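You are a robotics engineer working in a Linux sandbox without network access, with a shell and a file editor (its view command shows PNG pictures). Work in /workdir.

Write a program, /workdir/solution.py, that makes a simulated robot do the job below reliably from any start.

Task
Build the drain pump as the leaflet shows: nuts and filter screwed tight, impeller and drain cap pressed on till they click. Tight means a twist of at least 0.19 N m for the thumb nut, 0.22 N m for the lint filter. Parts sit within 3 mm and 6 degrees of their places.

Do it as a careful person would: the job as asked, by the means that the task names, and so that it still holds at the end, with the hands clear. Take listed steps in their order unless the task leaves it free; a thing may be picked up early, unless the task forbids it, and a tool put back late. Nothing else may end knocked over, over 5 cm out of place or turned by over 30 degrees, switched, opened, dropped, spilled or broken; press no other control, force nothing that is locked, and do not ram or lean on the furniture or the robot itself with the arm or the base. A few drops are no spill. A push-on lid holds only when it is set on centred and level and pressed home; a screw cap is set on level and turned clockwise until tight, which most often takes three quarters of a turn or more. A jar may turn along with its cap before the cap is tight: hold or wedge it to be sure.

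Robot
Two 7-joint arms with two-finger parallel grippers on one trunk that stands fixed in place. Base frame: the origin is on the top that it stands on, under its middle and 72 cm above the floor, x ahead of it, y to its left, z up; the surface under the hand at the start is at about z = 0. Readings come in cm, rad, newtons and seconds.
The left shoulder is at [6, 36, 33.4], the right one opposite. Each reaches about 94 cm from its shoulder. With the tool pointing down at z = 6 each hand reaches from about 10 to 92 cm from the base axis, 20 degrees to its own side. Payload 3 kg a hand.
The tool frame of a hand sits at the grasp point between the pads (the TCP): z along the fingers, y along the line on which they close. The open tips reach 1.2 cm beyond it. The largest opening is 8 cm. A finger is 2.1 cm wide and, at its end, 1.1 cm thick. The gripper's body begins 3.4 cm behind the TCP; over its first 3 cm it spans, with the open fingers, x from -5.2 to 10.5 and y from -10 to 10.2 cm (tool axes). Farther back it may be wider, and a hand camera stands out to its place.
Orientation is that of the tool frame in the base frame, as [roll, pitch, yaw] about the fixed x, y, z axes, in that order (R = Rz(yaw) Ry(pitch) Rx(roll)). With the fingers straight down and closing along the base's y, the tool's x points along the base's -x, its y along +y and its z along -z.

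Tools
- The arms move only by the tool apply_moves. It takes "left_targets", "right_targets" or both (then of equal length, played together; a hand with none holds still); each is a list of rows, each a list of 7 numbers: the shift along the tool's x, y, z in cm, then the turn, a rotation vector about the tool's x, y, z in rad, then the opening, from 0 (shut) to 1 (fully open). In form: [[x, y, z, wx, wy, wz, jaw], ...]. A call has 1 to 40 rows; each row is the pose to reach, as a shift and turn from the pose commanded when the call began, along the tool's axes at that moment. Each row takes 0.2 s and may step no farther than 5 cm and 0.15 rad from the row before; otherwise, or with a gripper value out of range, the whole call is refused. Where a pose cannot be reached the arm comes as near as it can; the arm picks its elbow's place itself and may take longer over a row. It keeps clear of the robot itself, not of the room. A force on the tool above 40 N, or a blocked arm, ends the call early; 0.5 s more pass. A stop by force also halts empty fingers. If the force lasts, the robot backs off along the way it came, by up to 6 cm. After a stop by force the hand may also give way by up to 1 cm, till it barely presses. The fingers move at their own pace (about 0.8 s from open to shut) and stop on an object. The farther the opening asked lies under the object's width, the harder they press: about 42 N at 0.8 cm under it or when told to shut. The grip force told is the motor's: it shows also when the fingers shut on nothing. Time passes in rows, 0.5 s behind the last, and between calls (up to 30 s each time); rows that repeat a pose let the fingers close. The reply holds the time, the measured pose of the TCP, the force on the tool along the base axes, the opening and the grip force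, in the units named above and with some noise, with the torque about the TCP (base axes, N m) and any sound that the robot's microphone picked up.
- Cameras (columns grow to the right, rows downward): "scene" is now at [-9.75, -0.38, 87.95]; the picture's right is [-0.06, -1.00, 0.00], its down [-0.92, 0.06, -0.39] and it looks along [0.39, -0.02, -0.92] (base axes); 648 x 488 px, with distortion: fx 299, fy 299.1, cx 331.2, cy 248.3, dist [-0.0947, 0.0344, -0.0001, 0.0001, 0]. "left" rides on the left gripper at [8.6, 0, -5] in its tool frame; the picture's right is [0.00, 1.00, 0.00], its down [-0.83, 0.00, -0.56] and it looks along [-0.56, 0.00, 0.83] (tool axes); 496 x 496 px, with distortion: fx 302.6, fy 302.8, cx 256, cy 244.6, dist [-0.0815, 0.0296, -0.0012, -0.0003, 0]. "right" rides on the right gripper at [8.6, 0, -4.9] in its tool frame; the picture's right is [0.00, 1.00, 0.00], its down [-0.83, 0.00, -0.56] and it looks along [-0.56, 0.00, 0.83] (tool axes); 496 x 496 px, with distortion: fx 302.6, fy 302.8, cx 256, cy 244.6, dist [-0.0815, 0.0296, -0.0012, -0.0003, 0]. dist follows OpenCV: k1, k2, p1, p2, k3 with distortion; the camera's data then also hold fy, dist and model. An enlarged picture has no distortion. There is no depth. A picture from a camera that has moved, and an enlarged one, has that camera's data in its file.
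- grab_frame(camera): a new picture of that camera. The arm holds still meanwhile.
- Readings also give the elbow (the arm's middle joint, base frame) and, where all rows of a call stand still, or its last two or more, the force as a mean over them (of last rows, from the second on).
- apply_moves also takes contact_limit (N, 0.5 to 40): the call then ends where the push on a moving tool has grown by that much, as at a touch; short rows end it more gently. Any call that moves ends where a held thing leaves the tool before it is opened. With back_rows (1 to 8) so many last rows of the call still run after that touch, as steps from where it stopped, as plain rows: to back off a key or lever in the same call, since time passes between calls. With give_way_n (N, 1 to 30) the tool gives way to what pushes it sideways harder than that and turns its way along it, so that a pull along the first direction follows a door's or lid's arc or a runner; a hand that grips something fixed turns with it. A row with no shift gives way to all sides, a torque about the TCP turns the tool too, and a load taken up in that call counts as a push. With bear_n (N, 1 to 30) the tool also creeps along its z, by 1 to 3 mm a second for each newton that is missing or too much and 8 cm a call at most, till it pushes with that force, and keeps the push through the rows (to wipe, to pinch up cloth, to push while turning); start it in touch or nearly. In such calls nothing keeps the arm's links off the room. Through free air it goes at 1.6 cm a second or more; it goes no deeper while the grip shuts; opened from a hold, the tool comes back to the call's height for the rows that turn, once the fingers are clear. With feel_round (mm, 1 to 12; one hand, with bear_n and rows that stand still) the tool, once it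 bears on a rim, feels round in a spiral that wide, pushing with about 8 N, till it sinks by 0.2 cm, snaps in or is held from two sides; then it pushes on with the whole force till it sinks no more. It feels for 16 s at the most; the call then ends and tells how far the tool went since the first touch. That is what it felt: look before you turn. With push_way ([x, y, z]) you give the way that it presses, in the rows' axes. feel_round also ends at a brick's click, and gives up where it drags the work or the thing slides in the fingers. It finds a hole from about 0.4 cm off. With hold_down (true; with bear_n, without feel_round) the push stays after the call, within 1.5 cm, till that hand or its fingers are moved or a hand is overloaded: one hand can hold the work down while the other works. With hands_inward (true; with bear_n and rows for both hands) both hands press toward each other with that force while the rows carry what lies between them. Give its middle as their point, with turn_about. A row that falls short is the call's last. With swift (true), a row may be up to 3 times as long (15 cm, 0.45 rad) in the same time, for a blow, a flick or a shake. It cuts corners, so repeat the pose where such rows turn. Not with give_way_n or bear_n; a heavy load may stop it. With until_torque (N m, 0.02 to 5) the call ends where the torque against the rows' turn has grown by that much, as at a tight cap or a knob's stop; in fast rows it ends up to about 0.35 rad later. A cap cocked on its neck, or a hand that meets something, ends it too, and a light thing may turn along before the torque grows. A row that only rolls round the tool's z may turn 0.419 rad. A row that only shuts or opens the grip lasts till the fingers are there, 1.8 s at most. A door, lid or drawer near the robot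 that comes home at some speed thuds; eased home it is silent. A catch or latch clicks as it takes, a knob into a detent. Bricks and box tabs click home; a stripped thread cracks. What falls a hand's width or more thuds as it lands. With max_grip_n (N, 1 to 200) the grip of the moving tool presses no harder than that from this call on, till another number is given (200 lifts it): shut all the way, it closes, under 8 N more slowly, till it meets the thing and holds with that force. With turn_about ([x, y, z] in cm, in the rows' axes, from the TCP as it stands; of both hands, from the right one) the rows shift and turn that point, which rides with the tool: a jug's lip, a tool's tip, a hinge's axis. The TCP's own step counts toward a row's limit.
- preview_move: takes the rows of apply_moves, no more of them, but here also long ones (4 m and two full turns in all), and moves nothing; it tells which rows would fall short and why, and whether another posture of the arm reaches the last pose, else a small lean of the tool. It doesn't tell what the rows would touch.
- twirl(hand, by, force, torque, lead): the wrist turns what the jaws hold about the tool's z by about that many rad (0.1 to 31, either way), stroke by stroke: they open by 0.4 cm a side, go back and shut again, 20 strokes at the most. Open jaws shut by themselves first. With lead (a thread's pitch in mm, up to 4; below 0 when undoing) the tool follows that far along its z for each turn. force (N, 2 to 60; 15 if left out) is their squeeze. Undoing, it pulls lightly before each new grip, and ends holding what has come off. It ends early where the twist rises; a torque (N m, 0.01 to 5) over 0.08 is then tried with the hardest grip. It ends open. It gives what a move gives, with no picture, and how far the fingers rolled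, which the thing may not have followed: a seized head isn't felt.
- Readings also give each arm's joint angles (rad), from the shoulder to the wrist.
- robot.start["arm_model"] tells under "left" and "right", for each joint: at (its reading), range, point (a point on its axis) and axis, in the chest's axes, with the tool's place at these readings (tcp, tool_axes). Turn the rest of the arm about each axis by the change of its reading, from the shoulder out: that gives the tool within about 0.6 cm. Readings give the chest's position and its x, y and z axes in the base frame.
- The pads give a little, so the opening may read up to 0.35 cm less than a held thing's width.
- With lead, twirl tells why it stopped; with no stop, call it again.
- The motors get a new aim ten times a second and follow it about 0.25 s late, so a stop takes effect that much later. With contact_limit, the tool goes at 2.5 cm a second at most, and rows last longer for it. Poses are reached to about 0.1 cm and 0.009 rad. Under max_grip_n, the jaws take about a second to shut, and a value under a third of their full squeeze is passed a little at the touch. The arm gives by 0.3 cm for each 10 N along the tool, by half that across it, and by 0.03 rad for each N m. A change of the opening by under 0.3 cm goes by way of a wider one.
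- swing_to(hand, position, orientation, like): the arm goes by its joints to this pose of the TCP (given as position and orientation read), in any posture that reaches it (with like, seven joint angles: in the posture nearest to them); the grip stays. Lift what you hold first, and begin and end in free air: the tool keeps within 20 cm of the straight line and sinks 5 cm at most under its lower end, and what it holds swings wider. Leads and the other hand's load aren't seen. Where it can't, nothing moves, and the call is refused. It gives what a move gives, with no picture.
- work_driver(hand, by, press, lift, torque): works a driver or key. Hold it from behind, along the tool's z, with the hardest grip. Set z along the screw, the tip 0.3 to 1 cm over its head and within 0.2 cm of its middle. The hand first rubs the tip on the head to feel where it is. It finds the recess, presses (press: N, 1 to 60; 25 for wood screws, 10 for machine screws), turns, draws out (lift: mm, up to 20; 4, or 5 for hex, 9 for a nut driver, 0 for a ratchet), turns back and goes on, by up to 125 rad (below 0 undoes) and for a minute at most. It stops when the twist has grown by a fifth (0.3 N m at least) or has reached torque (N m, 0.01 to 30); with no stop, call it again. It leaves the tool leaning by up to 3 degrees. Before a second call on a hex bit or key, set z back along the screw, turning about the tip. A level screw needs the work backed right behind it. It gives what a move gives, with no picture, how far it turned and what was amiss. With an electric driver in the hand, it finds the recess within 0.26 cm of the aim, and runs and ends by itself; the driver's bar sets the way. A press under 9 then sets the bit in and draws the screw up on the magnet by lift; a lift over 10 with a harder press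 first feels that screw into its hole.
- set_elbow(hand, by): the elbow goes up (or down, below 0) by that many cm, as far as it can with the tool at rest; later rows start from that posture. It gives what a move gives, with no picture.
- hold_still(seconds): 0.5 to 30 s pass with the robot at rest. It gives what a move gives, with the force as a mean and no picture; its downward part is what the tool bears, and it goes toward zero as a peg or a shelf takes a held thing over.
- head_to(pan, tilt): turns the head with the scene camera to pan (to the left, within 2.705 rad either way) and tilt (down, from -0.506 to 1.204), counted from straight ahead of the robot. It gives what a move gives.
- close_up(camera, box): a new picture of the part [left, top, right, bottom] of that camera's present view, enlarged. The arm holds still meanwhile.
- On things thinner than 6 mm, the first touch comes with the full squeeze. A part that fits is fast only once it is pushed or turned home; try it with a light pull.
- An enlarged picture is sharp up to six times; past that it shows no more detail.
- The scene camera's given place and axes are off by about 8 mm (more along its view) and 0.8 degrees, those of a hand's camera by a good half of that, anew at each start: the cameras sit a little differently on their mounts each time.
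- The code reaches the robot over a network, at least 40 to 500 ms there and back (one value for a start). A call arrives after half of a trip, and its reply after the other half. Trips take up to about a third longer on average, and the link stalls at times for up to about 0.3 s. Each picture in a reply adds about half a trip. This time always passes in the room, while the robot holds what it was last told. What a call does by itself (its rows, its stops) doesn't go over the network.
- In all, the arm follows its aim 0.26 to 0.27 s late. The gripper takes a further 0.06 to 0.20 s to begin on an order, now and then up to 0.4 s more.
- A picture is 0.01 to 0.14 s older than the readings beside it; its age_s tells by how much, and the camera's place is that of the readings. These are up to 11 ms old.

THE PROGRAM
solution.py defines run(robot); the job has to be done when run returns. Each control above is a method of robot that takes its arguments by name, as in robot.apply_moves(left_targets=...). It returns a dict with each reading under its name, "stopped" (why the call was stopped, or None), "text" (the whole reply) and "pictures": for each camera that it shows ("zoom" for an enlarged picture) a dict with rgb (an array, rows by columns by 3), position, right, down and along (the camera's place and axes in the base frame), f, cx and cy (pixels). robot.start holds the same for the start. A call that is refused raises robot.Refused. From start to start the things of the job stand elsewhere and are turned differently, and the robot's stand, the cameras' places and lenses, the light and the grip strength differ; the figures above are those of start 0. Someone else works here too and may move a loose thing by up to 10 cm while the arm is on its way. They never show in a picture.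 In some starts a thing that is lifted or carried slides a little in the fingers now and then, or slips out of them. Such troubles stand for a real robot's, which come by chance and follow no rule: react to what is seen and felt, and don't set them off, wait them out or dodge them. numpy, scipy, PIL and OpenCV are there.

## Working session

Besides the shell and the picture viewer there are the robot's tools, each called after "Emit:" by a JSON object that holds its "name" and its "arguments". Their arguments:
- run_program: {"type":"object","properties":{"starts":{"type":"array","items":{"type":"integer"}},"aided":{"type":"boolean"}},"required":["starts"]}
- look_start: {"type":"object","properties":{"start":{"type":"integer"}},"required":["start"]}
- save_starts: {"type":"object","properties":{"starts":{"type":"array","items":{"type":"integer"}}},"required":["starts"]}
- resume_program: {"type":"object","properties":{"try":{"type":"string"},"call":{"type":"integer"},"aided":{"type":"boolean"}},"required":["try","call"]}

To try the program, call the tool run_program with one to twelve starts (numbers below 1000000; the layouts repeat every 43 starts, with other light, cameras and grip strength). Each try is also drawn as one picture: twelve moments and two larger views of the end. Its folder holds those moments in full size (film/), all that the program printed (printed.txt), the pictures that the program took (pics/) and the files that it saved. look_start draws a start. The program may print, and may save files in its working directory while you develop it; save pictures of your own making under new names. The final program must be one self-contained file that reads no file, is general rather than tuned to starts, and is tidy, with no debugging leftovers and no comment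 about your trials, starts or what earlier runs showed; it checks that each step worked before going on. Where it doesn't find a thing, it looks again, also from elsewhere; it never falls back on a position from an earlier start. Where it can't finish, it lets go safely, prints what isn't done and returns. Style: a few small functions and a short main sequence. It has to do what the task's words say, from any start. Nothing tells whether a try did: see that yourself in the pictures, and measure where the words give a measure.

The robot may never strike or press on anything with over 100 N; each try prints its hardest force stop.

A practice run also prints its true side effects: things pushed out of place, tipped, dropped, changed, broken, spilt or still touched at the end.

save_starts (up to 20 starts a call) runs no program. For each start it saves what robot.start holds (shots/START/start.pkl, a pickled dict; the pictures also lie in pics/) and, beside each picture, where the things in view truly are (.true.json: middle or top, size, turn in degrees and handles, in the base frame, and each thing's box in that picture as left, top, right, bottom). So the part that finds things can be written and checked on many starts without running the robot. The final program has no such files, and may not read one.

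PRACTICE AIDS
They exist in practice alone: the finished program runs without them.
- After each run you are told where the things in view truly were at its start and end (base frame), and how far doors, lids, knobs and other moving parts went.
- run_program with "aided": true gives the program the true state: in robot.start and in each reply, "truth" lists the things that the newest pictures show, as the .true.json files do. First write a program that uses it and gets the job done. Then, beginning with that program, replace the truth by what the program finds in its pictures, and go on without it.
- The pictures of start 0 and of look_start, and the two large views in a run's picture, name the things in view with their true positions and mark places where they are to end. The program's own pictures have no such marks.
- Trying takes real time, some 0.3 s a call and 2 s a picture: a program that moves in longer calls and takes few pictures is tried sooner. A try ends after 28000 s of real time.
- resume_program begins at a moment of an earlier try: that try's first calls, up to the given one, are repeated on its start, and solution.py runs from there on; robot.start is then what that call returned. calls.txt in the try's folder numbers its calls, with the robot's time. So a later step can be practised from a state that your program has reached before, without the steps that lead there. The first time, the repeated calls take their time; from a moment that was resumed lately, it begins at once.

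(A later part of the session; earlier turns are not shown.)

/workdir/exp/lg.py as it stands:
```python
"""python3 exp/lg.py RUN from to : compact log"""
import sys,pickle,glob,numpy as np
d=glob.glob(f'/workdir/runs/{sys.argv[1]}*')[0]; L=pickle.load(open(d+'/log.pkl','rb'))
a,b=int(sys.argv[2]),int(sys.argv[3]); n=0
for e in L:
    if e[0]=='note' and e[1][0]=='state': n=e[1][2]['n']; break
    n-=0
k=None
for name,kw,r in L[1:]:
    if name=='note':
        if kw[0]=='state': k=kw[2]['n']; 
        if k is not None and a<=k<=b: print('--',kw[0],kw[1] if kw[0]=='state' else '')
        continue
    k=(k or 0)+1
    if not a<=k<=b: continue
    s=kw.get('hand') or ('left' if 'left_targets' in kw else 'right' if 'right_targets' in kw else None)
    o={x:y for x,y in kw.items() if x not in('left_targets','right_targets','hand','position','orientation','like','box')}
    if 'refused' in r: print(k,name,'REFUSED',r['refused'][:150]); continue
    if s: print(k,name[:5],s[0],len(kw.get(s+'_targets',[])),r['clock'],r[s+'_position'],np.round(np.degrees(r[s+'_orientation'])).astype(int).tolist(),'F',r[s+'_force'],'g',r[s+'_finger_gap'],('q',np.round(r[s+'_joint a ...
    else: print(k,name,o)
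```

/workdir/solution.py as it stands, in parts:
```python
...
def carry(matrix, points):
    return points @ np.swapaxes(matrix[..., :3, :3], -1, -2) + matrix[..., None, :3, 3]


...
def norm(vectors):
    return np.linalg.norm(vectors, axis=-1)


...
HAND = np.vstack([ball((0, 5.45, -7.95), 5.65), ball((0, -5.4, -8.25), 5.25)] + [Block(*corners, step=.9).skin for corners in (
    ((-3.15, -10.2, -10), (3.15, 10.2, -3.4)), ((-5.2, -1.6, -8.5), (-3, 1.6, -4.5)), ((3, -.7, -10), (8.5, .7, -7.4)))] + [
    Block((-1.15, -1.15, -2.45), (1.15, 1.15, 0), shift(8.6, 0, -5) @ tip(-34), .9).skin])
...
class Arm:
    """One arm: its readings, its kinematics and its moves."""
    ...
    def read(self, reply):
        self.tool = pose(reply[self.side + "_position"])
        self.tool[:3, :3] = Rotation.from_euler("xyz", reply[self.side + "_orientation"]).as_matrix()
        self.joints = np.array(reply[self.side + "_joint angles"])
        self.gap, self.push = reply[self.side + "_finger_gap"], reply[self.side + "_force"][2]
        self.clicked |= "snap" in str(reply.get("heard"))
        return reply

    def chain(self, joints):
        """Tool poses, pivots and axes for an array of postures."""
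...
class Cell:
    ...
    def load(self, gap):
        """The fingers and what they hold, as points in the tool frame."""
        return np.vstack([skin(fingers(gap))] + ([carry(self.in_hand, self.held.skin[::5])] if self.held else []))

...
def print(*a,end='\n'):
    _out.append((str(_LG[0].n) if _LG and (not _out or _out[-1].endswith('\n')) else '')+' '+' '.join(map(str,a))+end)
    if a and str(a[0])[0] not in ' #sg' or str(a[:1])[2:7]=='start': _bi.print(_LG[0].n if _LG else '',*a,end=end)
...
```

```bash
cd /workdir && L="python3 exp/lg.py"; echo 43; $L 030_start43 150 166 q | cut -c1-230; $L 030_start43 566 578 q | cut -c1-200;  echo 44; $L 030_start44 181 191 | cut -c1-200;  $L 030_start44 509 514 | cut -c1-200; echo 46; $L 030_start46 399 405 q | cut -c1-200; $L 030_start46 488 496 q | cut -c1-200; echo 47;  $L 030_start47 492 498 q | cut -c1-200; echo 52; $L 030_start52 132 138 | cut -c1-220;  $L 030_start52 333 343 q | cut -c1-200
```

```text
43
150 apply l 1 266.6 [14.22, -8.33, 3.02] [180, -1, 179] F [0.5, 0.8, 0.1] g 3.36 ('q', [1.11, 0.41, 0.22, 2.51, -0.3, 0.24, 1.59]) {'contact_limit': 8} 
151 apply l 2 267.7 [14.19, -8.23, 2.21] [180, 0, 179] F [-0.1, 1.1, 1.3] g 3.36 ('q', [1.14, 0.43, 0.18, 2.51, -0.33, 0.22, 1.61]) {'contact_limit': 8} 
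152 apply l 1 268.7 [14.17, -8.17, 2.24] [180, 0, 179] F [-0.3, 0.0, 0.4] g 2.04 ('q', [1.14, 0.43, 0.18, 2.51, -0.33, 0.22, 1.61])  
153 apply l 3 269.9 [14.2, -8.12, 5.22] [180, 0, 179] F [0.0, 0.1, -0.7] g 2.04 ('q', [1.09, 0.34, 0.24, 2.54, -0.27, 0.28, 1.57])  
154 apply l 3 272.4 [14.06, -8.14, 11.83] [180, 0, 179] F [-0.2, 0.1, -0.3] g 2.04 ('q', [1.01, 0.14, 0.36, 2.57, -0.1, 0.45, 1.45])  
155 swing_to REFUSED it found no way there; nothing moved
156 apply l 16 275.6 [17.02, -10.06, 12.15] [173, -29, 103] F [0.5, 0.1, 0.3] g 2.04 ('q', [0.92, 0.43, 0.47, 2.09, -0.31, 1.2, 0.22])  
157 apply l 5 276.4 [17.02, -10.07, 12.05] [173, -29, 102] F [-0.2, 0.5, -0.8] g 2.04 ('q', [0.92, 0.43, 0.47, 2.09, -0.31, 1.2, 0.21])  
158 apply l 4 277.2 [17.03, -10.07, 12.14] [173, -29, 102] F [0.1, 0.0, -0.8] g 2.04 ('q', [0.92, 0.43, 0.47, 2.09, -0.31, 1.2, 0.21])  
159 swing_to REFUSED it found no way there; nothing moved
160 apply l 15 279.4 [17.03, -10.07, 12.13] [173, -29, 102] F [0.0, 0.0, 0.9] g 2.04 ('q', [0.92, 0.43, 0.47, 2.09, -0.31, 1.2, 0.21])  
161 apply l 16 280.2 [17.03, -10.07, 12.13] [173, -29, 102] F [-0.6, 0.8, 0.4] g 2.04 ('q', [0.92, 0.43, 0.47, 2.09, -0.31, 1.2, 0.21])  
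162 apply l 4 280.9 [17.03, -10.07, 12.13] [173, -29, 102] F [-0.4, 0.6, -0.1] g 2.04 ('q', [0.92, 0.43, 0.47, 2.09, -0.31, 1.2, 0.21])  
163 apply l 4 284.0 [18.61, -6.84, 21.05] [173, -29, 102] F [-0.6, -1.2, -0.3] g 2.04 ('q', [0.85, 0.18, 0.5, 2.16, -0.21, 1.34, 0.08])  
164 swing l 0 286.1 [45.98, 27.98, 20.91] [-179, -36, 105] F [0.1, -0.1, -0.2] g 0.02 ('q', [0.33, 0.0, 0.07, 2.41, -0.51, 1.2, -0.61])  pped (left hand): the held thing left the tool; the commanded pose is now the measured one
165 apply l 1 287.6 [45.99, 27.86, 20.9] [-179, -36, 105] F [-0.2, -0.1, 0.2] g 0.82 ('q', [0.33, 0.0, 0.07, 2.41, -0.51, 1.2, -0.61])  
166 apply l 4 288.9 [45.93, 27.88, 25.9] [-179, -36, 105] F [0.2, 0.4, -0.6] g 0.82 ('q', [0.33, -0.09, 0.08, 2.37, -0.48, 1.32, -0.67])  
566 swing l 0 1062.4 [44.95, 34.76, 37.96] [180, 0, 178] F [1.2, -0.3, -0.4] g 5.62 ('q', [0.04, -0.52, -0.01, 2.46, -0.0, 1.2, 0.0])  
567 swing l 0 1064.3 [33.48, 8.34, 37.98] [180, 0, 135] F [-0.1, 0.3, 0.6] g 5.62 ('q', [0.76, -0.52, 0.02, 2.46, 0.01, 1.2, -0.01])  
568 apply l 2 1065.3 [33.7, 8.52, 37.99] [180, 0, 135] F [-0.4, -0.2, -0.3] g 5.62 ('q', [0.76, -0.52, 0.02, 2.46, 0.01, 1.2, -0.01])  
569 swing l 0 1067.3 [34.84, -13.55, 32.18] [-175, 4, 74] F [0.1, -0.2, -0.3] g 5.62 ('q', [0.95, 0.09, 0.07, 1.98, 0.12, 1.09, -0.91])  
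570 swing_to REFUSED it found no way there; nothing moved
571 apply l 9 1070.7 [26.77, -32.25, 15.69] [-180, 15, 15] F [0.0, 0.3, 0.5] g 5.62 ('q', [0.68, 0.87, 0.72, 1.47, -0.32, 1.0, -1.49])  
572 apply l 2 1071.6 [26.35, -32.08, 15.75] [-180, 15, 15] F [0.3, 0.2, 0.1] g 5.62 ('q', [0.67, 0.86, 0.72, 1.49, -0.31, 0.99, -1.49])  
573 close_up {'camera': 'left'}
574 apply l 1 1074.5 [26.34, -32.08, 15.75] [-180, 15, 15] F [0.0, -0.1, 0.0] g 3.59 ('q', [0.67, 0.86, 0.72, 1.49, -0.31, 0.99, -1.49])  
575 swing_to REFUSED it found no way there; nothing moved
576 apply l 4 1076.3 [23.91, -32.74, 7.8] [-180, 3, 11] F [0.0, -0.5, 0.1] g 3.59 ('q', [0.68, 1.06, 0.83, 1.46, -0.79, 1.0, -1.25])  
577 apply l 2 1077.1 [23.91, -32.74, 7.81] [-180, 3, 11] F [-0.9, 0.5, -0.1] g 3.59 ('q', [0.68, 1.06, 0.83, 1.46, -0.79, 0.99, -1.25])  
578 apply l 1 1078.0 [23.91, -32.74, 7.81] [-180, 3, 11] F [0.7, -0.4, -0.2] g 4.39 ('q', [0.68, 1.06, 0.83, 1.46, -0.79, 0.99, -1.25])  
44
181 close_up {'camera': 'left'}
182 apply l 1 362.3 [21.71, 11.43, 3.16] [-180, -19, 15] F [-0.5, -0.3, 0.3] g 4.96  {'contact_limit': 8} 
183 apply l 2 363.4 [21.71, 11.58, 2.5] [180, -20, 15] F [1.1, 0.4, 3.6] g 5.01  {'contact_limit': 8} 
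184 apply l 2 364.4 [21.78, 11.61, 2.49] [180, -20, 15] F [0.3, 0.3, 0.6] g 4.98   
185 apply l 2 365.4 [21.78, 11.6, 2.49] [180, -20, 15] F [-0.9, 0.3, 5.4] g 4.97   
186 apply l 2 366.4 [21.78, 11.6, 2.48] [-180, -20, 15] F [0.1, -0.3, 3.9] g 4.97   
187 apply l 2 367.4 [21.78, 11.6, 2.49] [-180, -20, 15] F [2.8, -0.2, 5.4] g 4.97   
188 apply l 2 368.4 [21.81, 11.56, 2.48] [-180, -19, 15] F [3.0, 3.4, 6.9] g 4.97   
189 apply l 1 369.3 [21.76, 11.57, 2.49] [-180, -19, 15] F [1.0, 0.2, 0.4] g 3.64   at 40 N (the readings are from after the stop); the commanded pose is now the measured one
190 apply l 2 370.3 [21.68, 11.57, 5.39] [-180, -19, 15] F [0.3, -0.5, -0.6] g 3.64   
191 apply l 3 372.9 [23.99, 6.16, 12.14] [-180, -19, 15] F [0.8, 0.0, -1.0] g 3.64   
509 apply l 3 1326.6 [26.42, 8.45, 12.75] [-179, -31, 29] F [1.2, -0.2, 1.4] g 1.68  {'bear_n': 5, 'push_way': [-0.5132780260467261, 0.009090682458972696, 0.8581742407401926], 'feel_round': 3} ank and
-- state drain cap in
510 apply l 5 1328.2 [26.42, 8.41, 12.71] [-179, -31, 29] F [0.6, 1.3, 8.1] g 1.68  {'bear_n': 6, 'push_way': [-0.5192729584437525, 0.009052401926416515, 0.8545605002856351]} 
511 apply l 5 1329.8 [26.42, 8.43, 12.62] [-180, -32, 30] F [-0.1, 4.4, 14.6] g 1.68  {'bear_n': 12, 'push_way': [-0.5209811356491301, 0.009041383077542486, 0.8535203042047613]} 
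512 apply l 1 1330.6 [26.42, 8.44, 12.83] [-179, -31, 29] F [1.0, 0.8, -1.3] g 1.68   
513 apply l 1 1331.8 [26.43, 8.44, 12.82] [-179, -31, 29] F [-0.4, 0.3, 0.4] g 3.01   
514 apply l 4 1333.2 [26.29, 8.45, 18.82] [-179, -31, 29] F [0.7, -0.1, 0.0] g 3.01   
46
399 apply r 2 1171.1 [30.92, -24.99, 14.2] [180, -40, -105] F [-0.7, 0.7, 0.5] g 4.75 ('q', [0.57, -0.1, 0.08, 2.76, -0.44, 1.11, -0.33])  
400 close_up {'camera': 'right'}
401 apply r 2 1178.5 [33.64, -23.01, 18.28] [180, -40, -105] F [-0.6, 0.1, 0.6] g 6.98 ('q', [0.57, -0.12, 0.09, 2.64, -0.41, 1.24, -0.39])  
402 swing r 0 1180.2 [31.44, -28.71, 16.6] [174, -34, 169] F [0.1, 1.1, -0.5] g 6.98 ('q', [0.01, -0.22, 0.1, 2.78, 0.32, 1.15, 0.11])  
403 swing r 0 1182.0 [36.28, -37.63, 17.94] [-180, -48, 75] F [-0.3, -0.9, 0.0] g 6.98 ('q', [-0.59, -0.31, 0.16, 2.91, 1.05, 1.08, 0.6])  
404 apply r 6 1184.2 [29.64, -34.89, 9.81] [-180, -48, 75] F [-0.8, -0.7, -0.4] g 6.98 ('q', [-1.72, -0.66, 1.48, 3.03, 1.56, 1.5, 0.18])  
405 apply r 1 1185.1 [29.63, -34.9, 9.81] [-180, -48, 75] F [0.1, 0.0, -0.2] g 7.74 ('q', [-1.72, -0.66, 1.48, 3.03, 1.56, 1.5, 0.18])  
488 apply l 3 1442.0 [35.22, -28.31, 24.02] [-180, 15, 75] F [0.3, 0.2, -0.2] g 6.55 ('q', [1.0, 0.48, 0.13, 1.7, 0.17, 0.77, -0.83])  
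489 swing l 0 1444.8 [34.14, -33.62, 24.04] [-180, 0, 150] F [0.3, 0.2, 0.3] g 6.55 ('q', [1.18, 0.74, 0.01, 1.2, -0.0, 1.19, 0.67])  
490 apply l 4 1447.9 [28.83, -34.03, 17.85] [180, 0, 150] F [0.0, 0.3, -0.8] g 6.55 ('q', [0.53, 1.25, 1.3, 1.27, -1.18, 1.42, 1.19])  
491 close_up {'camera': 'left'}
492 swing_to REFUSED it found no way there; nothing moved
493 apply l 7 1457.1 [28.94, -33.53, 16.22] [179, -2, 144] F [0.3, -0.4, 0.2] g 6.98 ('q', [0.5, 1.48, 1.55, 1.25, -1.46, 1.61, 1.13])  
494 swing_to REFUSED it found no way there; nothing moved
495 apply l 11 1458.0 [28.94, -33.54, 16.23] [179, -2, 144] F [0.1, 0.7, -1.2] g 6.98 ('q', [0.5, 1.48, 1.55, 1.25, -1.46, 1.61, 1.13])  
496 apply l 12 1458.8 [28.94, -33.54, 16.23] [179, -2, 144] F [0.5, -0.6, -0.1] g 6.98 ('q', [0.5, 1.48, 1.55, 1.25, -1.46, 1.61, 1.13])  
-- state drain cap
47
492 apply l 2 1407.6 [31.94, -37.33, 17.8] [180, -20, -165] F [-0.3, -0.1, 0.4] g 6.61 ('q', [1.1, 1.0, 0.11, 0.92, 0.26, 1.29, 1.34])  
493 close_up {'camera': 'left'}
494 apply l 1 1411.7 [31.94, -37.32, 17.78] [180, -20, -165] F [0.1, 0.6, 0.4] g 2.41 ('q', [1.1, 1.0, 0.11, 0.92, 0.26, 1.29, 1.34])  
495 swing_to REFUSED it found no way there; nothing moved
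496 apply l 10 1415.2 [30.42, -37.65, 15.46] [-178, -14, 176] F [-1.2, 0.4, -0.1] g 2.41 ('q', [0.69, 1.47, 1.43, 0.84, -1.15, 1.52, 1.44])  
497 apply l 8 1416.1 [30.44, -37.65, 15.45] [-178, -14, 176] F [-0.5, 0.0, 0.6] g 2.41 ('q', [0.69, 1.47, 1.43, 0.84, -1.15, 1.52, 1.45])  
498 apply l 1 1417.1 [30.44, -37.65, 15.45] [-178, -14, 176] F [0.0, -0.5, 0.6] g 3.18 ('q', [0.69, 1.47, 1.43, 0.84, -1.15, 1.52, 1.45])  
52
132 apply r 2 220.1 [30.41, -8.24, 12.3] [180, 10, 78] F [-0.4, -0.5, -0.1] g 2.05   
133 apply r 2 221.1 [30.42, -8.23, 12.2] [180, 10, 78] F [0.0, 0.5, 0.4] g 2.05   
134 apply r 2 222.1 [30.43, -8.33, 12.19] [180, 10, 78] F [0.0, -0.1, 0.1] g 2.05   
135 apply r 6 223.5 [30.33, -8.28, 11.72] [180, 10, 78] F [-0.2, -0.1, 0.0] g 2.05  {'contact_limit': 4}  as was asked; the commanded pose now lies on the row's line, as far along as the tool got
136 apply r 3 228.9 [30.24, -8.3, 11.08] [180, 10, 77] F [0.5, -0.1, -0.1] g 2.08  {'bear_n': 5, 'push_way': [0.1770615292930117, -0.0035358812807201323, 0.9841934324044171], 'feel_round': 3} at 40 N (the readings are fr
-- state shaft seal in
137 apply r 1 229.9 [30.24, -8.3, 11.08] [180, 10, 77] F [-0.6, 0.3, 1.0] g 3.05   
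138 apply r 3 231.1 [30.26, -8.25, 17.11] [180, 10, 77] F [0.8, -0.1, 0.0] g 3.05   
333 swing l 0 771.3 [24.43, 11.81, 6.54] [180, 28, 180] F [-0.8, -0.2, -0.6] g 3.34 ('q', [0.79, 0.05, 0.13, 2.88, -1.83, 0.4, -3.58])  
334 apply l 2 772.3 [24.58, 11.82, 6.56] [180, 28, 180] F [-1.5, 0.0, -0.8] g 3.65 ('q', [0.78, 0.06, 0.12, 2.88, -1.83, 0.4, -3.59])  
335 close_up {'camera': 'left'}
336 apply l 2 774.7 [24.37, 11.64, 3.11] [-180, 28, -180] F [-0.1, -0.4, -0.1] g 3.65 ('q', [0.9, 0.21, 0.04, 2.81, -2.0, 0.44, -3.37]) {'contact_limit': 8} 
337 apply l 2 775.8 [24.5, 11.83, 2.57] [-180, 28, -180] F [-0.1, -2.0, 2.8] g 3.61 ('q', [0.9, 0.24, 0.04, 2.8, -2.02, 0.44, -3.35]) {'contact_limit': 8} 
338 apply l 1 776.8 [24.47, 11.87, 2.56] [-180, 28, -180] F [-0.6, 0.3, 4.6] g 2.36 ('q', [0.9, 0.24, 0.04, 2.8, -2.02, 0.44, -3.35])  
339 apply l 3 778.0 [24.55, 11.93, 5.7] [-180, 28, -180] F [-0.2, -0.1, -0.6] g 2.36 ('q', [0.89, 0.1, 0.02, 2.86, -1.89, 0.4, -3.51])  
340 swing_to REFUSED it found no way there; nothing moved
341 apply l 25 781.8 [24.54, 11.94, 5.64] [176, 28, 173] F [0.1, 0.4, -0.8] g 2.36 ('q', [1.16, 0.1, -0.24, 2.86, -1.85, 0.39, -3.64])  
342 apply l 25 782.7 [24.6, 11.96, 5.62] [175, 28, 172] F [0.5, 0.1, -0.6] g 2.36 ('q', [1.45, 0.12, -0.52, 2.86, -1.85, 0.36, -3.64])  
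343 apply l 4 783.5 [24.59, 11.95, 5.77] [175, 28, 172] F [-0.5, 0.5, -0.9] g 2.36 ('q', [1.56, 0.12, -0.62, 2.86, -1.84, 0.35, -3.65])  
```

```bash
cd /workdir && cat > exp/meet.py <<'EOF'
import pickle,sys,glob,numpy as np
G={}; exec(open('/workdir/solution.py').read(),G); globals().update({k:G[k] for k in('Arm','carry','HAND','norm','inv')})
np.set_printoptions(precision=1,suppress=True,linewidth=200)
for d in sys.argv[1:]:
    L=[e for e in pickle.load(open(d+'/log.pkl','rb')) if e[0]!='note']
    class R: start=L[0][2]
    A={s:Arm(R,s) for s in('left','right')}; last=None
    for i,(n,kw,r) in enumerate(L):
        k=[a for a in r if 'reach' in a]
        if k and 'other arm' in r[k[0]]:
            s=k[0].split()[0]; a=A[s]; o=A['right' if s=='left' else 'left']; a.read(r); o.read(r)
            if last is not None and norm(a.tool[:3,3]-last)<.5: continue
            last=a.tool[:3,3].copy()
            P=a.chain(a.joints[None])[1][0]; Q=o.chain(o.joints[None])[1][0]
            other={'base':np.linspace(Q[0]*(1,1,0),Q[0],20),'upper':np.linspace(Q[0],Q[2],20),'elb':np.linspace(Q[2],Q[3],5),'fore':np.linspace(Q[3],Q[4],20)}
            mine={'elb':np.linspace(P[2],P[3],5),'fore':np.linspace(P[3],P[4],20),'w5':P[4][None],'w7':np.linspace(P[6],carry(a.tool,np.array([[0,0,-10.]]))[0],6),'hand':carry(a.tool,HAND*[1,-a.outward,1])}
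            print(d[-7:],i,a.tool[:3,3],'w5',P[4],'w7',P[6],'|',' '.join('%s:%s'%(m,'/'.join('%.0f'%norm(p[:,None]-q).min() for q in other.values())) for m,p in mine.items()))
print(Q)
EOF
python3 exp/meet.py runs/030_start* runs/029_start*
```

```text
start43 156 [ 17.  -10.1  12.2] w5 [ 16.8 -12.6  34.5] w7 [ 16.8 -15.   20.9] | elb:60/40/40/47 fore:26/23/28/35 w5:26/23/30/36 w7:24/27/42/47 hand:16/21/38/43
start43 576 [ 23.9 -32.7   7.8] w5 [ 26.2 -23.8  28.3] w7 [ 24.5 -32.6  17.8] | elb:53/43/43/50 fore:24/24/36/41 w5:24/24/40/42 w7:19/24/49/49 hand:13/21/44/45
start43 592 [ 28.  -33.4  17.5] w5 [ 32.6 -27.5  38.7] w7 [ 29.9 -34.8  27.2] | elb:52/45/45/52 fore:28/27/35/38 w5:28/27/37/38 w7:24/25/45/43 hand:17/18/40/38
start43 594 [ 25.3 -32.5   7.9] w5 [ 26.3 -23.8  28.6] w7 [ 25.5 -32.5  17.8] | elb:52/41/41/48 fore:24/24/35/40 w5:24/24/39/42 w7:20/25/49/50 hand:13/20/45/45
start46 493 [ 28.9 -33.5  16.2] w5 [ 30.8 -25.7  37.2] w7 [ 29.1 -33.9  26.2] | elb:55/49/49/56 fore:27/26/36/38 w5:27/26/36/38 w7:23/24/45/44 hand:14/16/40/38
start46 502 [ 28.9 -33.6  27.3] w5 [ 30.5 -25.6  48.3] w7 [ 29.1 -33.9  37.3] | elb:54/45/45/52 fore:30/26/29/31 w5:30/26/30/31 w7:24/23/37/35 hand:14/14/31/28
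start46 506 [ 28.9 -33.6  34.9] w5 [ 29.8 -25.7  55.9] w7 [ 29.  -34.   44.9] | elb:52/41/41/48 fore:34/25/26/27 w5:34/25/27/27 w7:26/24/32/30 hand:16/14/25/23
start47 496 [ 30.4 -37.6  15.5] w5 [ 35.  -28.4  35.5] w7 [ 32.9 -37.4  25.2] | elb:49/44/45/52 fore:30/30/38/42 w5:30/30/41/42 w7:27/28/49/46 hand:15/18/43/40
start53 260 [ 34.7 -35.8  17.9] w5 [ 34.5 -27.7  38.9] w7 [ 34.9 -36.2  27.9] | elb:51/43/43/50 fore:30/29/35/39 w5:30/29/38/39 w7:29/29/48/45 hand:18/19/41/38
start62 520 [15.6  4.2 21.4] w5 [15.5 13.2 42. ] w7 [15.5 11.4 28.2] | elb:64/42/42/49 fore:26/19/23/29 w5:26/19/23/29 w7:26/26/36/42 hand:21/21/30/37
start14 50 [29.5 29.6 20.3] w5 [27.4 21.  40.9] w7 [29.5 29.6 30.3] | elb:56/39/39/46 fore:27/24/28/33 w5:27/24/31/34 w7:24/25/41/42 hand:13/14/34/35
start14 58 [29.  26.8 21.6] w5 [26.6 18.2 42.3] w7 [28.9 26.8 31.7] | elb:59/40/40/47 fore:29/25/28/33 w5:29/25/30/33 w7:25/25/39/41 hand:14/14/33/34
start14 66 [29.1 27.4 21.2] w5 [26.9 18.9 41.9] w7 [29.1 27.4 31.2] | elb:58/40/40/47 fore:28/25/28/33 w5:28/25/30/34 w7:25/25/40/41 hand:14/14/33/35
start14 74 [28.9 26.5 21.8] w5 [26.6 18.  42.5] w7 [28.8 26.5 31.8] | elb:59/40/40/48 fore:29/25/28/33 w5:29/25/30/33 w7:25/25/39/41 hand:14/14/32/34
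start16 50 [23.2 18.5 27.1] w5 [21.1 10.1 47.8] w7 [23.1 18.6 37.1] | elb:68/47/47/54 fore:33/23/25/31 w5:33/23/25/31 w7:25/23/31/35 hand:14/13/26/29
_start5 51 [24.9 28.3 20.5] w5 [24.1 19.5 41.3] w7 [24.9 28.3 30.6] | elb:58/41/41/48 fore:26/22/27/32 w5:26/22/29/32 w7:20/21/38/39 hand:14/15/32/35
_start5 60 [25.7 20.7 24.8] w5 [22.1 12.7 45.5] w7 [25.8 20.7 34.8] | elb:63/42/42/49 fore:31/23/25/31 w5:31/23/26/31 w7:25/24/34/38 hand:14/14/29/32
_start5 63 [25.7 20.6 27.2] w5 [22.2 12.6 47.9] w7 [25.7 20.7 37.2] | elb:64/43/43/50 fore:32/23/24/29 w5:32/23/24/29 w7:25/24/33/36 hand:15/14/27/30
_start5 68 [25.3 20.4 24.8] w5 [21.8 12.4 45.5] w7 [25.3 20.4 34.7] | elb:64/42/42/50 fore:31/23/25/31 w5:31/23/26/31 w7:25/24/34/38 hand:14/14/29/32
_start5 71 [25.4 20.4 25.4] w5 [22.  12.3 46. ] w7 [25.4 20.4 35.3] | elb:64/43/43/50 fore:31/23/25/31 w5:31/23/25/31 w7:25/24/34/37 hand:14/14/29/31
_start5 76 [25.5 20.5 24.8] w5 [22.  12.4 45.5] w7 [25.5 20.5 34.8] | elb:63/42/42/50 fore:31/23/25/31 w5:31/23/26/31 w7:25/24/34/38 hand:14/14/29/32
_start5 79 [25.5 20.5 28.2] w5 [22.1 12.3 48.8] w7 [25.5 20.5 38.1] | elb:65/44/44/51 fore:33/23/24/29 w5:33/23/24/29 w7:25/23/32/35 hand:14/14/27/29
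_start5 84 [25.3 20.4 24.6] w5 [21.7 12.2 45.3] w7 [25.2 20.3 34.6] | elb:64/42/42/50 fore:31/23/25/31 w5:31/23/26/31 w7:25/24/34/38 hand:14/14/29/32
_start5 87 [25.3 20.3 25.7] w5 [21.8 12.1 46.3] w7 [25.3 20.2 35.7] | elb:64/43/43/50 fore:31/23/25/31 w5:31/23/25/31 w7:25/24/33/37 hand:14/14/28/31
_start5 92 [25.3 20.4 24.7] w5 [21.8 12.3 45.5] w7 [25.3 20.4 34.7] | elb:64/42/42/50 fore:31/23/25/31 w5:31/23/26/31 w7:25/24/34/38 hand:14/14/29/32
[[ 6.  36.  33.4]
 [ 6.  36.  33.4]
 [ 3.9 21.5 61.4]
 [ 4.6 28.7 65.2]
 [ 8.9 67.2 58.7]
 [ 8.9 67.2 58.7]
 [10.  76.  48. ]]
```

```bash
cd /workdir && f(){ awk -v a=$2 -v b=$3 '$1+0>=a && $1+0<=b' runs/030_start$1/out.txt | cut -c1-150; }; echo 43; f 43 100 450; echo 47; f 47 60 135; f 47 205 290
```

```text
43
100    motor 0.74 [-0.04  0.02  0.  ] -0.48  guide 0.65 [0.01 0.03 2.2 ] 
106    down 2.33 [-0.   -0.01  7.93] t0.2
106 # 106 bearing in t 177.3
110    motor 0.68 [-0.01  0.02  0.  ] -0.44  sits 0.80 [-0.04  0.01  5.66] t0.3
110    RESULT bearing True 0.06
110 # 110 shaft seal t 179.6
114    far 0.85 [14.26 -8.09  1.29] 36
118 Trying again: the right arm finds no way there
123    refind 0.61 [25.6   2.05  1.03] -0.38
126    far 0.85 [14.28 -8.08  1.33] 36
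130 Trying again: the right arm finds no way there
135    refind 0.62 [25.57  2.05  1.03] -0.27
145    far 0.87 [14.17 -8.25  1.15] 36
149    near 0.89 0.90 [14.18 -8.24  1.13] 36 left cross 179
152    gap 2.04 2.2
157 Trying again: the left arm falls short
161 Trying again: the left arm falls short
164 Trying again: the shaft seal slipped out of the fingers
169    refind 0.69 [25.51  1.94  1.03] -0.37
184    candidate 0.37 [ 25.91 -12.21   1.47] 0
184    candidate 0.71 [ 25.61 -12.1    2.08] 89
189    far 0.90 [ 25.8  -11.92   2.13] 90
193    far 0.57 [ 19.18 -23.97   4.59] 0
196    far 0.59 [ 19.16 -23.95   4.59] 0
200    near 0.52 0.72 [ 19.17 -23.97   4.59] 0 right cross -150
203    gap 5.66 5.8
208    set up [ 39.9  -40.09   3.66] 0 -0.04
215 Trying again: the right arm finds no way there
220    refind 0.62 [25.57  2.03  1.03] -0.35
230    far 0.77 [ 25.74 -12.07   2.12] 90
234    near 0.69 0.70 [ 25.71 -12.06   2.34] 88 left cross 11
237    gap 2.03 2.2
243    set up [45.92 28.08  1.07] 12 0.01
249    far 0.79 [46.06 28.09  0.46] 0
252    near 0.66 0.89 [46.06 28.09  0.46] 0 left final 30
256    gap 2.02 2.2
257 # 257 shaft seal held t 493.5
262    held 0.83 [ 0.2   0.08 -0.15] [0.84 0.02 0.  ]
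263    motor 0.73 [-0.11 -0.14  0.  ] -0.47  guide 0.52 [0.01 0.02 2.2 ] 
265    held 0.81 [ 0.03 -0.   -0.02] [ 0.09  0.13 -0.  ]
266    motor 0.70 [-0.1  -0.14  0.01] -0.48  guide 0.54 [0.   0.06 2.2 ] 
273    down 1.36 [-0.06 -0.06  8.57] t0.3
273 # 273 shaft seal in t 512.3
277    motor 0.71 [-0.07 -0.14  0.  ] -0.49  sits 0.86 [0.02 0.01 7.23] t0.1
277    RESULT shaft seal True 0.03
277 # 277 impeller t 514.8
280    far 0.83 [13.93 -1.8   1.56] 23
284    near 0.82 0.82 [14.   -1.8   1.76] 24 left cross 0
287    gap 2.66 3.8
289 Trying again: the fingers did not close on the impeller
295    refind 0.68 [25.53  1.92  1.03] -0.31
304    far 0.86 [13.75 -1.84  1.59] 20
308    near 0.85 0.83 [13.7  -1.83  1.55] 20 right cross -1
312    gap 2.22 3.8
315 Trying again: the fingers did not close on the impeller
320    refind 0.61 [25.59  2.05  1.03] -0.29
323    far 0.85 [13.63 -1.71  1.55] 20
327    near 0.77 0.81 [13.58 -1.69  1.52] 19 right cross -1
331    gap 2.24 3.8
333 Trying again: the fingers did not close on the impeller
338    refind 0.59 [25.59  2.05  1.03] -0.34
348    far 0.86 [13.55 -1.83  1.62] 18
352    near 0.82 0.84 [13.54 -1.84  1.59] 19 left cross -1
356    gap 2.59 3.8
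359 Trying again: the fingers did not close on the impeller
365    refind 0.68 [25.53  1.91  1.03] -0.32
368    far 0.85 [13.45 -1.84  1.6 ] 18
372    near 0.86 0.80 [13.44 -1.84  1.57] 18 left cross -1
376    gap 3.05 3.8
378 Trying again: the fingers did not close on the impeller
384    refind 0.70 [25.56  1.9   1.03] -0.25
387    far 0.84 [13.34 -1.72  1.56] 18
391    near 0.85 0.80 [13.35 -1.72  1.59] 18 left cross -1
398    gap 2.23 3.8
400 Trying again: the fingers did not close on the impeller
405    refind 0.69 [25.54  1.92  1.03] -0.31
414    far 0.84 [13.37 -1.68  1.53] 18
418    near 0.42 0.05 [13.33 -1.68  1.48] 18 right cross 179
418 Trying again: the impeller is not where it was just seen
424    refind 0.60 [25.58  2.06  1.03] -0.27
427    far 0.22 [9.45 1.89 2.88] 90
431    far 0.18 [14.64 -4.35  2.77] 78
437    candidate 0.82 [7.58 6.41 0.95] 0
442    far 0.86 [7.62 6.32 0.95] 0
445    near 0.85 0.81 [7.62 6.32 0.95] 0 right cross 30
448    gap 3.64 3.8
47
63    gap 0.65 0.74
64 # 64 rotor held t 145.4
68    held 0.90 [ 0.01 -0.01 -0.07] [-0.03  0.46 -0.  ]
69    motor 0.64 [0.03 0.01 0.  ] -0.23  
71    held 0.79 [ 0.04  0.03 -0.03] [-0.05 -0.19 -0.  ]
72    motor 0.62 [0.02 0.01 0.  ] -0.22  
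79    down 3.87 [-0.02  0.03  6.07] t0.3
80    felt 1.31 [-0.06 -0.11  3.52] t1.5 
80 # 80 rotor in t 183.7
85    motor 0.64 [0.01 0.   0.  ] -0.22  sits 0.67 [ 0.02 -0.04  2.26] t0.8
85    RESULT rotor True 0.06
85 # 85 bearing t 187.1
95    far 0.63 [18.54 -9.42  1.81] 20
98    far 0.46 [18.54 -9.32  1.05] 8
104    candidate 0.51 [18.34 -9.3   0.8 ] 0
109    far 0.65 [18.67 -9.36  0.96] 12
112    far 0.46 [18.54 -9.33  1.04] 8
112    candidate 0.69 [18.41 -9.13  2.21] 38
115    far 0.72 [19.02 -9.42  1.49] 37
119    near 0.91 0.92 [18.91 -9.41  1.21] 37 left cross -179
123    near 0.91 0.91 [18.91 -9.4   1.21] 37 left cross -178
127    gap 2.62 2.8
133    set up [30.   11.97  1.85] 0 -0.04
208    down 1.31 [0.05 0.01 8.52] t0.2
208 # 208 shaft seal in t 418.6
212    motor 0.63 [0.03 0.   0.  ] -0.32  sits 0.80 [-0.01 -0.04  7.22] t0.5
212    RESULT shaft seal True 0.02
212 # 212 impeller t 421.1
216    far 0.77 [19.14 17.32  1.89] 23
226    near 0.73 0.78 [19.13 17.31  1.54] 23 right cross -180
228    near 0.68 0.78 [19.12 17.32  1.54] 23 right cross -180
231    gap 2.62 3.8
234 Trying again: the fingers did not close on the impeller
240    refind 0.65 [30.49 -2.95  0.99] -0.15
243    far 0.74 [18.51 17.15  1.57] 19
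247    near 0.40 0.04 [18.48 17.15  1.52] 19 right cross 0
247 Trying again: the impeller is not where it was just seen
253    refind 0.65 [30.49 -2.95  0.99] -0.20
256    far 0.24 [17.52 14.13  2.2 ] 152
260    far 0.27 [15.59 13.38  0.84] 170
266    candidate 0.74 [15.11 12.47  0.95] 0
271    far 0.79 [15.12 12.38  0.95] 0
274    near 0.79 0.77 [15.11 12.38  0.95] 0 right final -67
277    gap 2.21 2.2
278 # 278 impeller held t 573.0
282    held 0.82 [ 0.03  0.01 -0.01] [-0.05  0.2  -0.43]
283    motor 0.62 [ 0.02 -0.03  0.  ] -0.25  guide 0.62 [0.03 0.09 2.2 ] 
285    held 0.79 [-0.02  0.01 -0.02] [0.13 0.22 1.58]
286    motor 0.60 [ 0.01 -0.03  0.  ] -0.27  guide 0.61 [0.03 0.08 2.2 ] 
288    down 0.92 [0.01 0.05 9.02] t0.3
289    felt 0.65 [-0.05  0.2   8.75] t0.4 
289 # 289 impeller in t 604.3
```

```bash
cd /workdir && f(){ awk -v a=$2 -v b=$3 '$1+0>=a && $1+0<=b' runs/030_start$1/out.txt | cut -c1-150; }; echo 57; grep noted runs/030_start57/out.txt | cut -c1-60; f 57 105 275 | awk 'NR<60'; f 57 320 356; f 57 404 430;  f 57 530 600
```

```text
57
40    noted bearing 0.81 [18.42 -1.33  0.8 ] 0
40    noted impeller 0.83 [22.1  16.01  1.98] 0
40    noted red seal 0.87 [33.88 23.67  2.05] 0
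40    noted housing 0.67 [ 38.04 -14.06   5.04] 0
40    noted left nut 0.65 [20.21  7.59  2.21] 0
40    noted right nut 0.65 [ 37.8  -24.67   2.16] 0
40    noted green seal 0.76 [41.35 27.15  2.06] 0
40    noted filter 0.61 [ 20.49 -31.6    3.6 ] 0
40    noted drain cap 0.84 [ 43.33 -26.15   1.96] 0
40    noted rotor 0.80 [28.74 30.94  4.55] 0
40    noted shaft seal 0.49 [45.65  2.32  0.46] 13
108    motor 0.64 [-0.01 -0.01  0.  ] -0.33  sits 0.80 [0.01 0.01 5.67] t0.7
108    RESULT bearing True 0.07
108 # 108 shaft seal t 229.9
118    far 0.53 [45.7   2.39  0.48] 8
121    far 0.40 [45.58  2.42  1.18] 10
127    candidate 0.26 [45.34  2.3   1.47] 0
127    candidate 0.26 [45.35  2.32  2.1 ] 87
137    candidate 0.33 [45.63  2.33  0.45] 10
137    candidate 0.32 [45.63  2.32  0.44] 10
142    candidate 0.44 [45.69  2.4   1.45] 9
144    far 0.52 [46.08  2.42  1.47] 0
147    far 0.40 [45.61  2.42  1.19] 10
147    candidate 0.46 [45.77  2.39  1.77] 15
150    candidate 0.51 [46.09  2.35  1.42] 10
150    candidate 0.50 [46.1   2.36  1.43] 10
153    candidate 0.32 [45.46  2.14  1.47] 0
153    candidate 0.34 [45.47  2.14  1.73] 14
179    candidate 0.41 [45.53  2.79  1.44] 11
179    candidate 0.42 [45.59  3.05  1.79] 20
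190    candidate 0.39 [45.73  2.13  1.47] 0
190    candidate 0.46 [45.83  1.75  1.79] 20
269 FAILED the shaft seal is nowhere to be seen
269 # 269 impeller t 565.5
273    far 0.81 [21.85 15.77  1.98] 0
275    near 0.70 0.81 [21.82 15.79  1.98] 0 right final -32
321    far 0.92 [33.47 23.49  2.05] 0
325    near 0.64 0.90 [33.48 23.49  2.05] 0 right final -150
328    gap 5.67 5.8
329 # 329 red seal held t 665.5
333    held 0.94 [-0.02  0.02 -0.09] [0.5  0.33 0.  ]
334    motor 0.52 [-0.02  0.02  0.  ] -0.33  
336    held 0.91 [ 0.   -0.02 -0.06] [0.42 0.25 0.  ]
337    motor 0.48 [-0.02  0.02  0.01] -0.28  
339    down 2.82 [0.08 0.15 9.03] t0.2
339 # 339 red seal in t 680.1
343    motor 0.51 [-0.02 -0.02  0.  ] -0.38  sits 0.54 [0.02 0.31 6.94] t0.4
349    motor 0.50 [ 0.01 -0.01  0.  ] -0.50  sits 0.57 [0.08 0.24 6.9 ] t2.9
349    RESULT red seal True 0.71
349 Trying again: the red seal sits too high
353    refind 0.68 [30.5   2.02  1.02] -0.41
404    far 0.77 [30.61  2.24  7.86] 10
404 Trying again: there is no room for the fingers at the red seal
404 FAILED the red seal cannot be fitted
404 # 404 housing t 828.8
407    far 0.61 [ 38.07 -13.94   5.05] 0
410    near 0.63 0.62 [ 38.06 -13.94   5.05] 0 left final 90
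414    gap 5.77 5.8
415 # 415 housing held t 858.8
419    held 0.62 [ 0.02  0.07 -0.03] [ 0.07 -0.1  -0.11]
420    motor 0.53 [-0.02 -0.02  0.  ] -0.37  
422    held 0.62 [-0.01 -0.02 -0.02] [-0.1   0.09  0.06]
423    motor 0.51 [-0.02 -0.04  0.  ] -0.32  
430    down -0.02 [ 0.01 -0.04  6.58] t0.2
430 # 430 housing in t 880.3
530 # 530 green seal held t 1598.7
535    held 0.94 [ 0.03  0.01 -0.12] [-0.09  0.01  0.  ]
536    motor 0.54 [-0.1   0.04  0.01] -0.58  guide 0.54 [-0.01 -0.01  6.6 ] 
538    held 0.93 [ 0.01  0.   -0.07] [ 0.   -0.08  0.  ]
539    motor 0.48 [-0.11  0.05  0.01] -0.66  guide 0.53 [-0.01 -0.01  6.61] 
546    down 0.15 [-0.15  0.09 14.26] t0.6
546 # 546 green seal in t 1619.9
550    motor 0.55 [-0.13  0.02  0.  ] -0.63  sits 0.72 [-0.03  0.08 14.16] t0.0
550    RESULT green seal True 0.06
550 # 550 filter t 1622.4
553    far 0.61 [ 20.72 -31.7    3.6 ] 0
555    near 0.53 0.71 [ 20.76 -31.73   3.6 ] 0 right cross -165
558    gap 5.69 5.8
563    set up [ 33.95 -15.97   4.6 ] 0 -0.11
569    far 0.75 [ 33.91 -16.01   4.57] 0
573    near 0.65 0.72 [ 33.91 -16.     4.57] 0 right final 125
577    gap 1.21 1.25
578 # 578 filter held t 1689.0
582    held 0.72 [ 0.08 -0.01 -0.07] [-0.42 -0.06  1.61]
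583    motor 0.50 [0.   0.02 0.  ] -0.68  guide 0.54 [-0.  -0.   6.6] 
585    held 0.71 [ 0.05 -0.02 -0.03] [ 0.02  0.07 -0.14]
586    motor 0.47 [-0.01  0.02  0.01] -0.66  guide 0.51 [-0.01 -0.01  6.61] 
587 ions)
587 calls 587 clock 1701.9 real 2040 cpu 296
```

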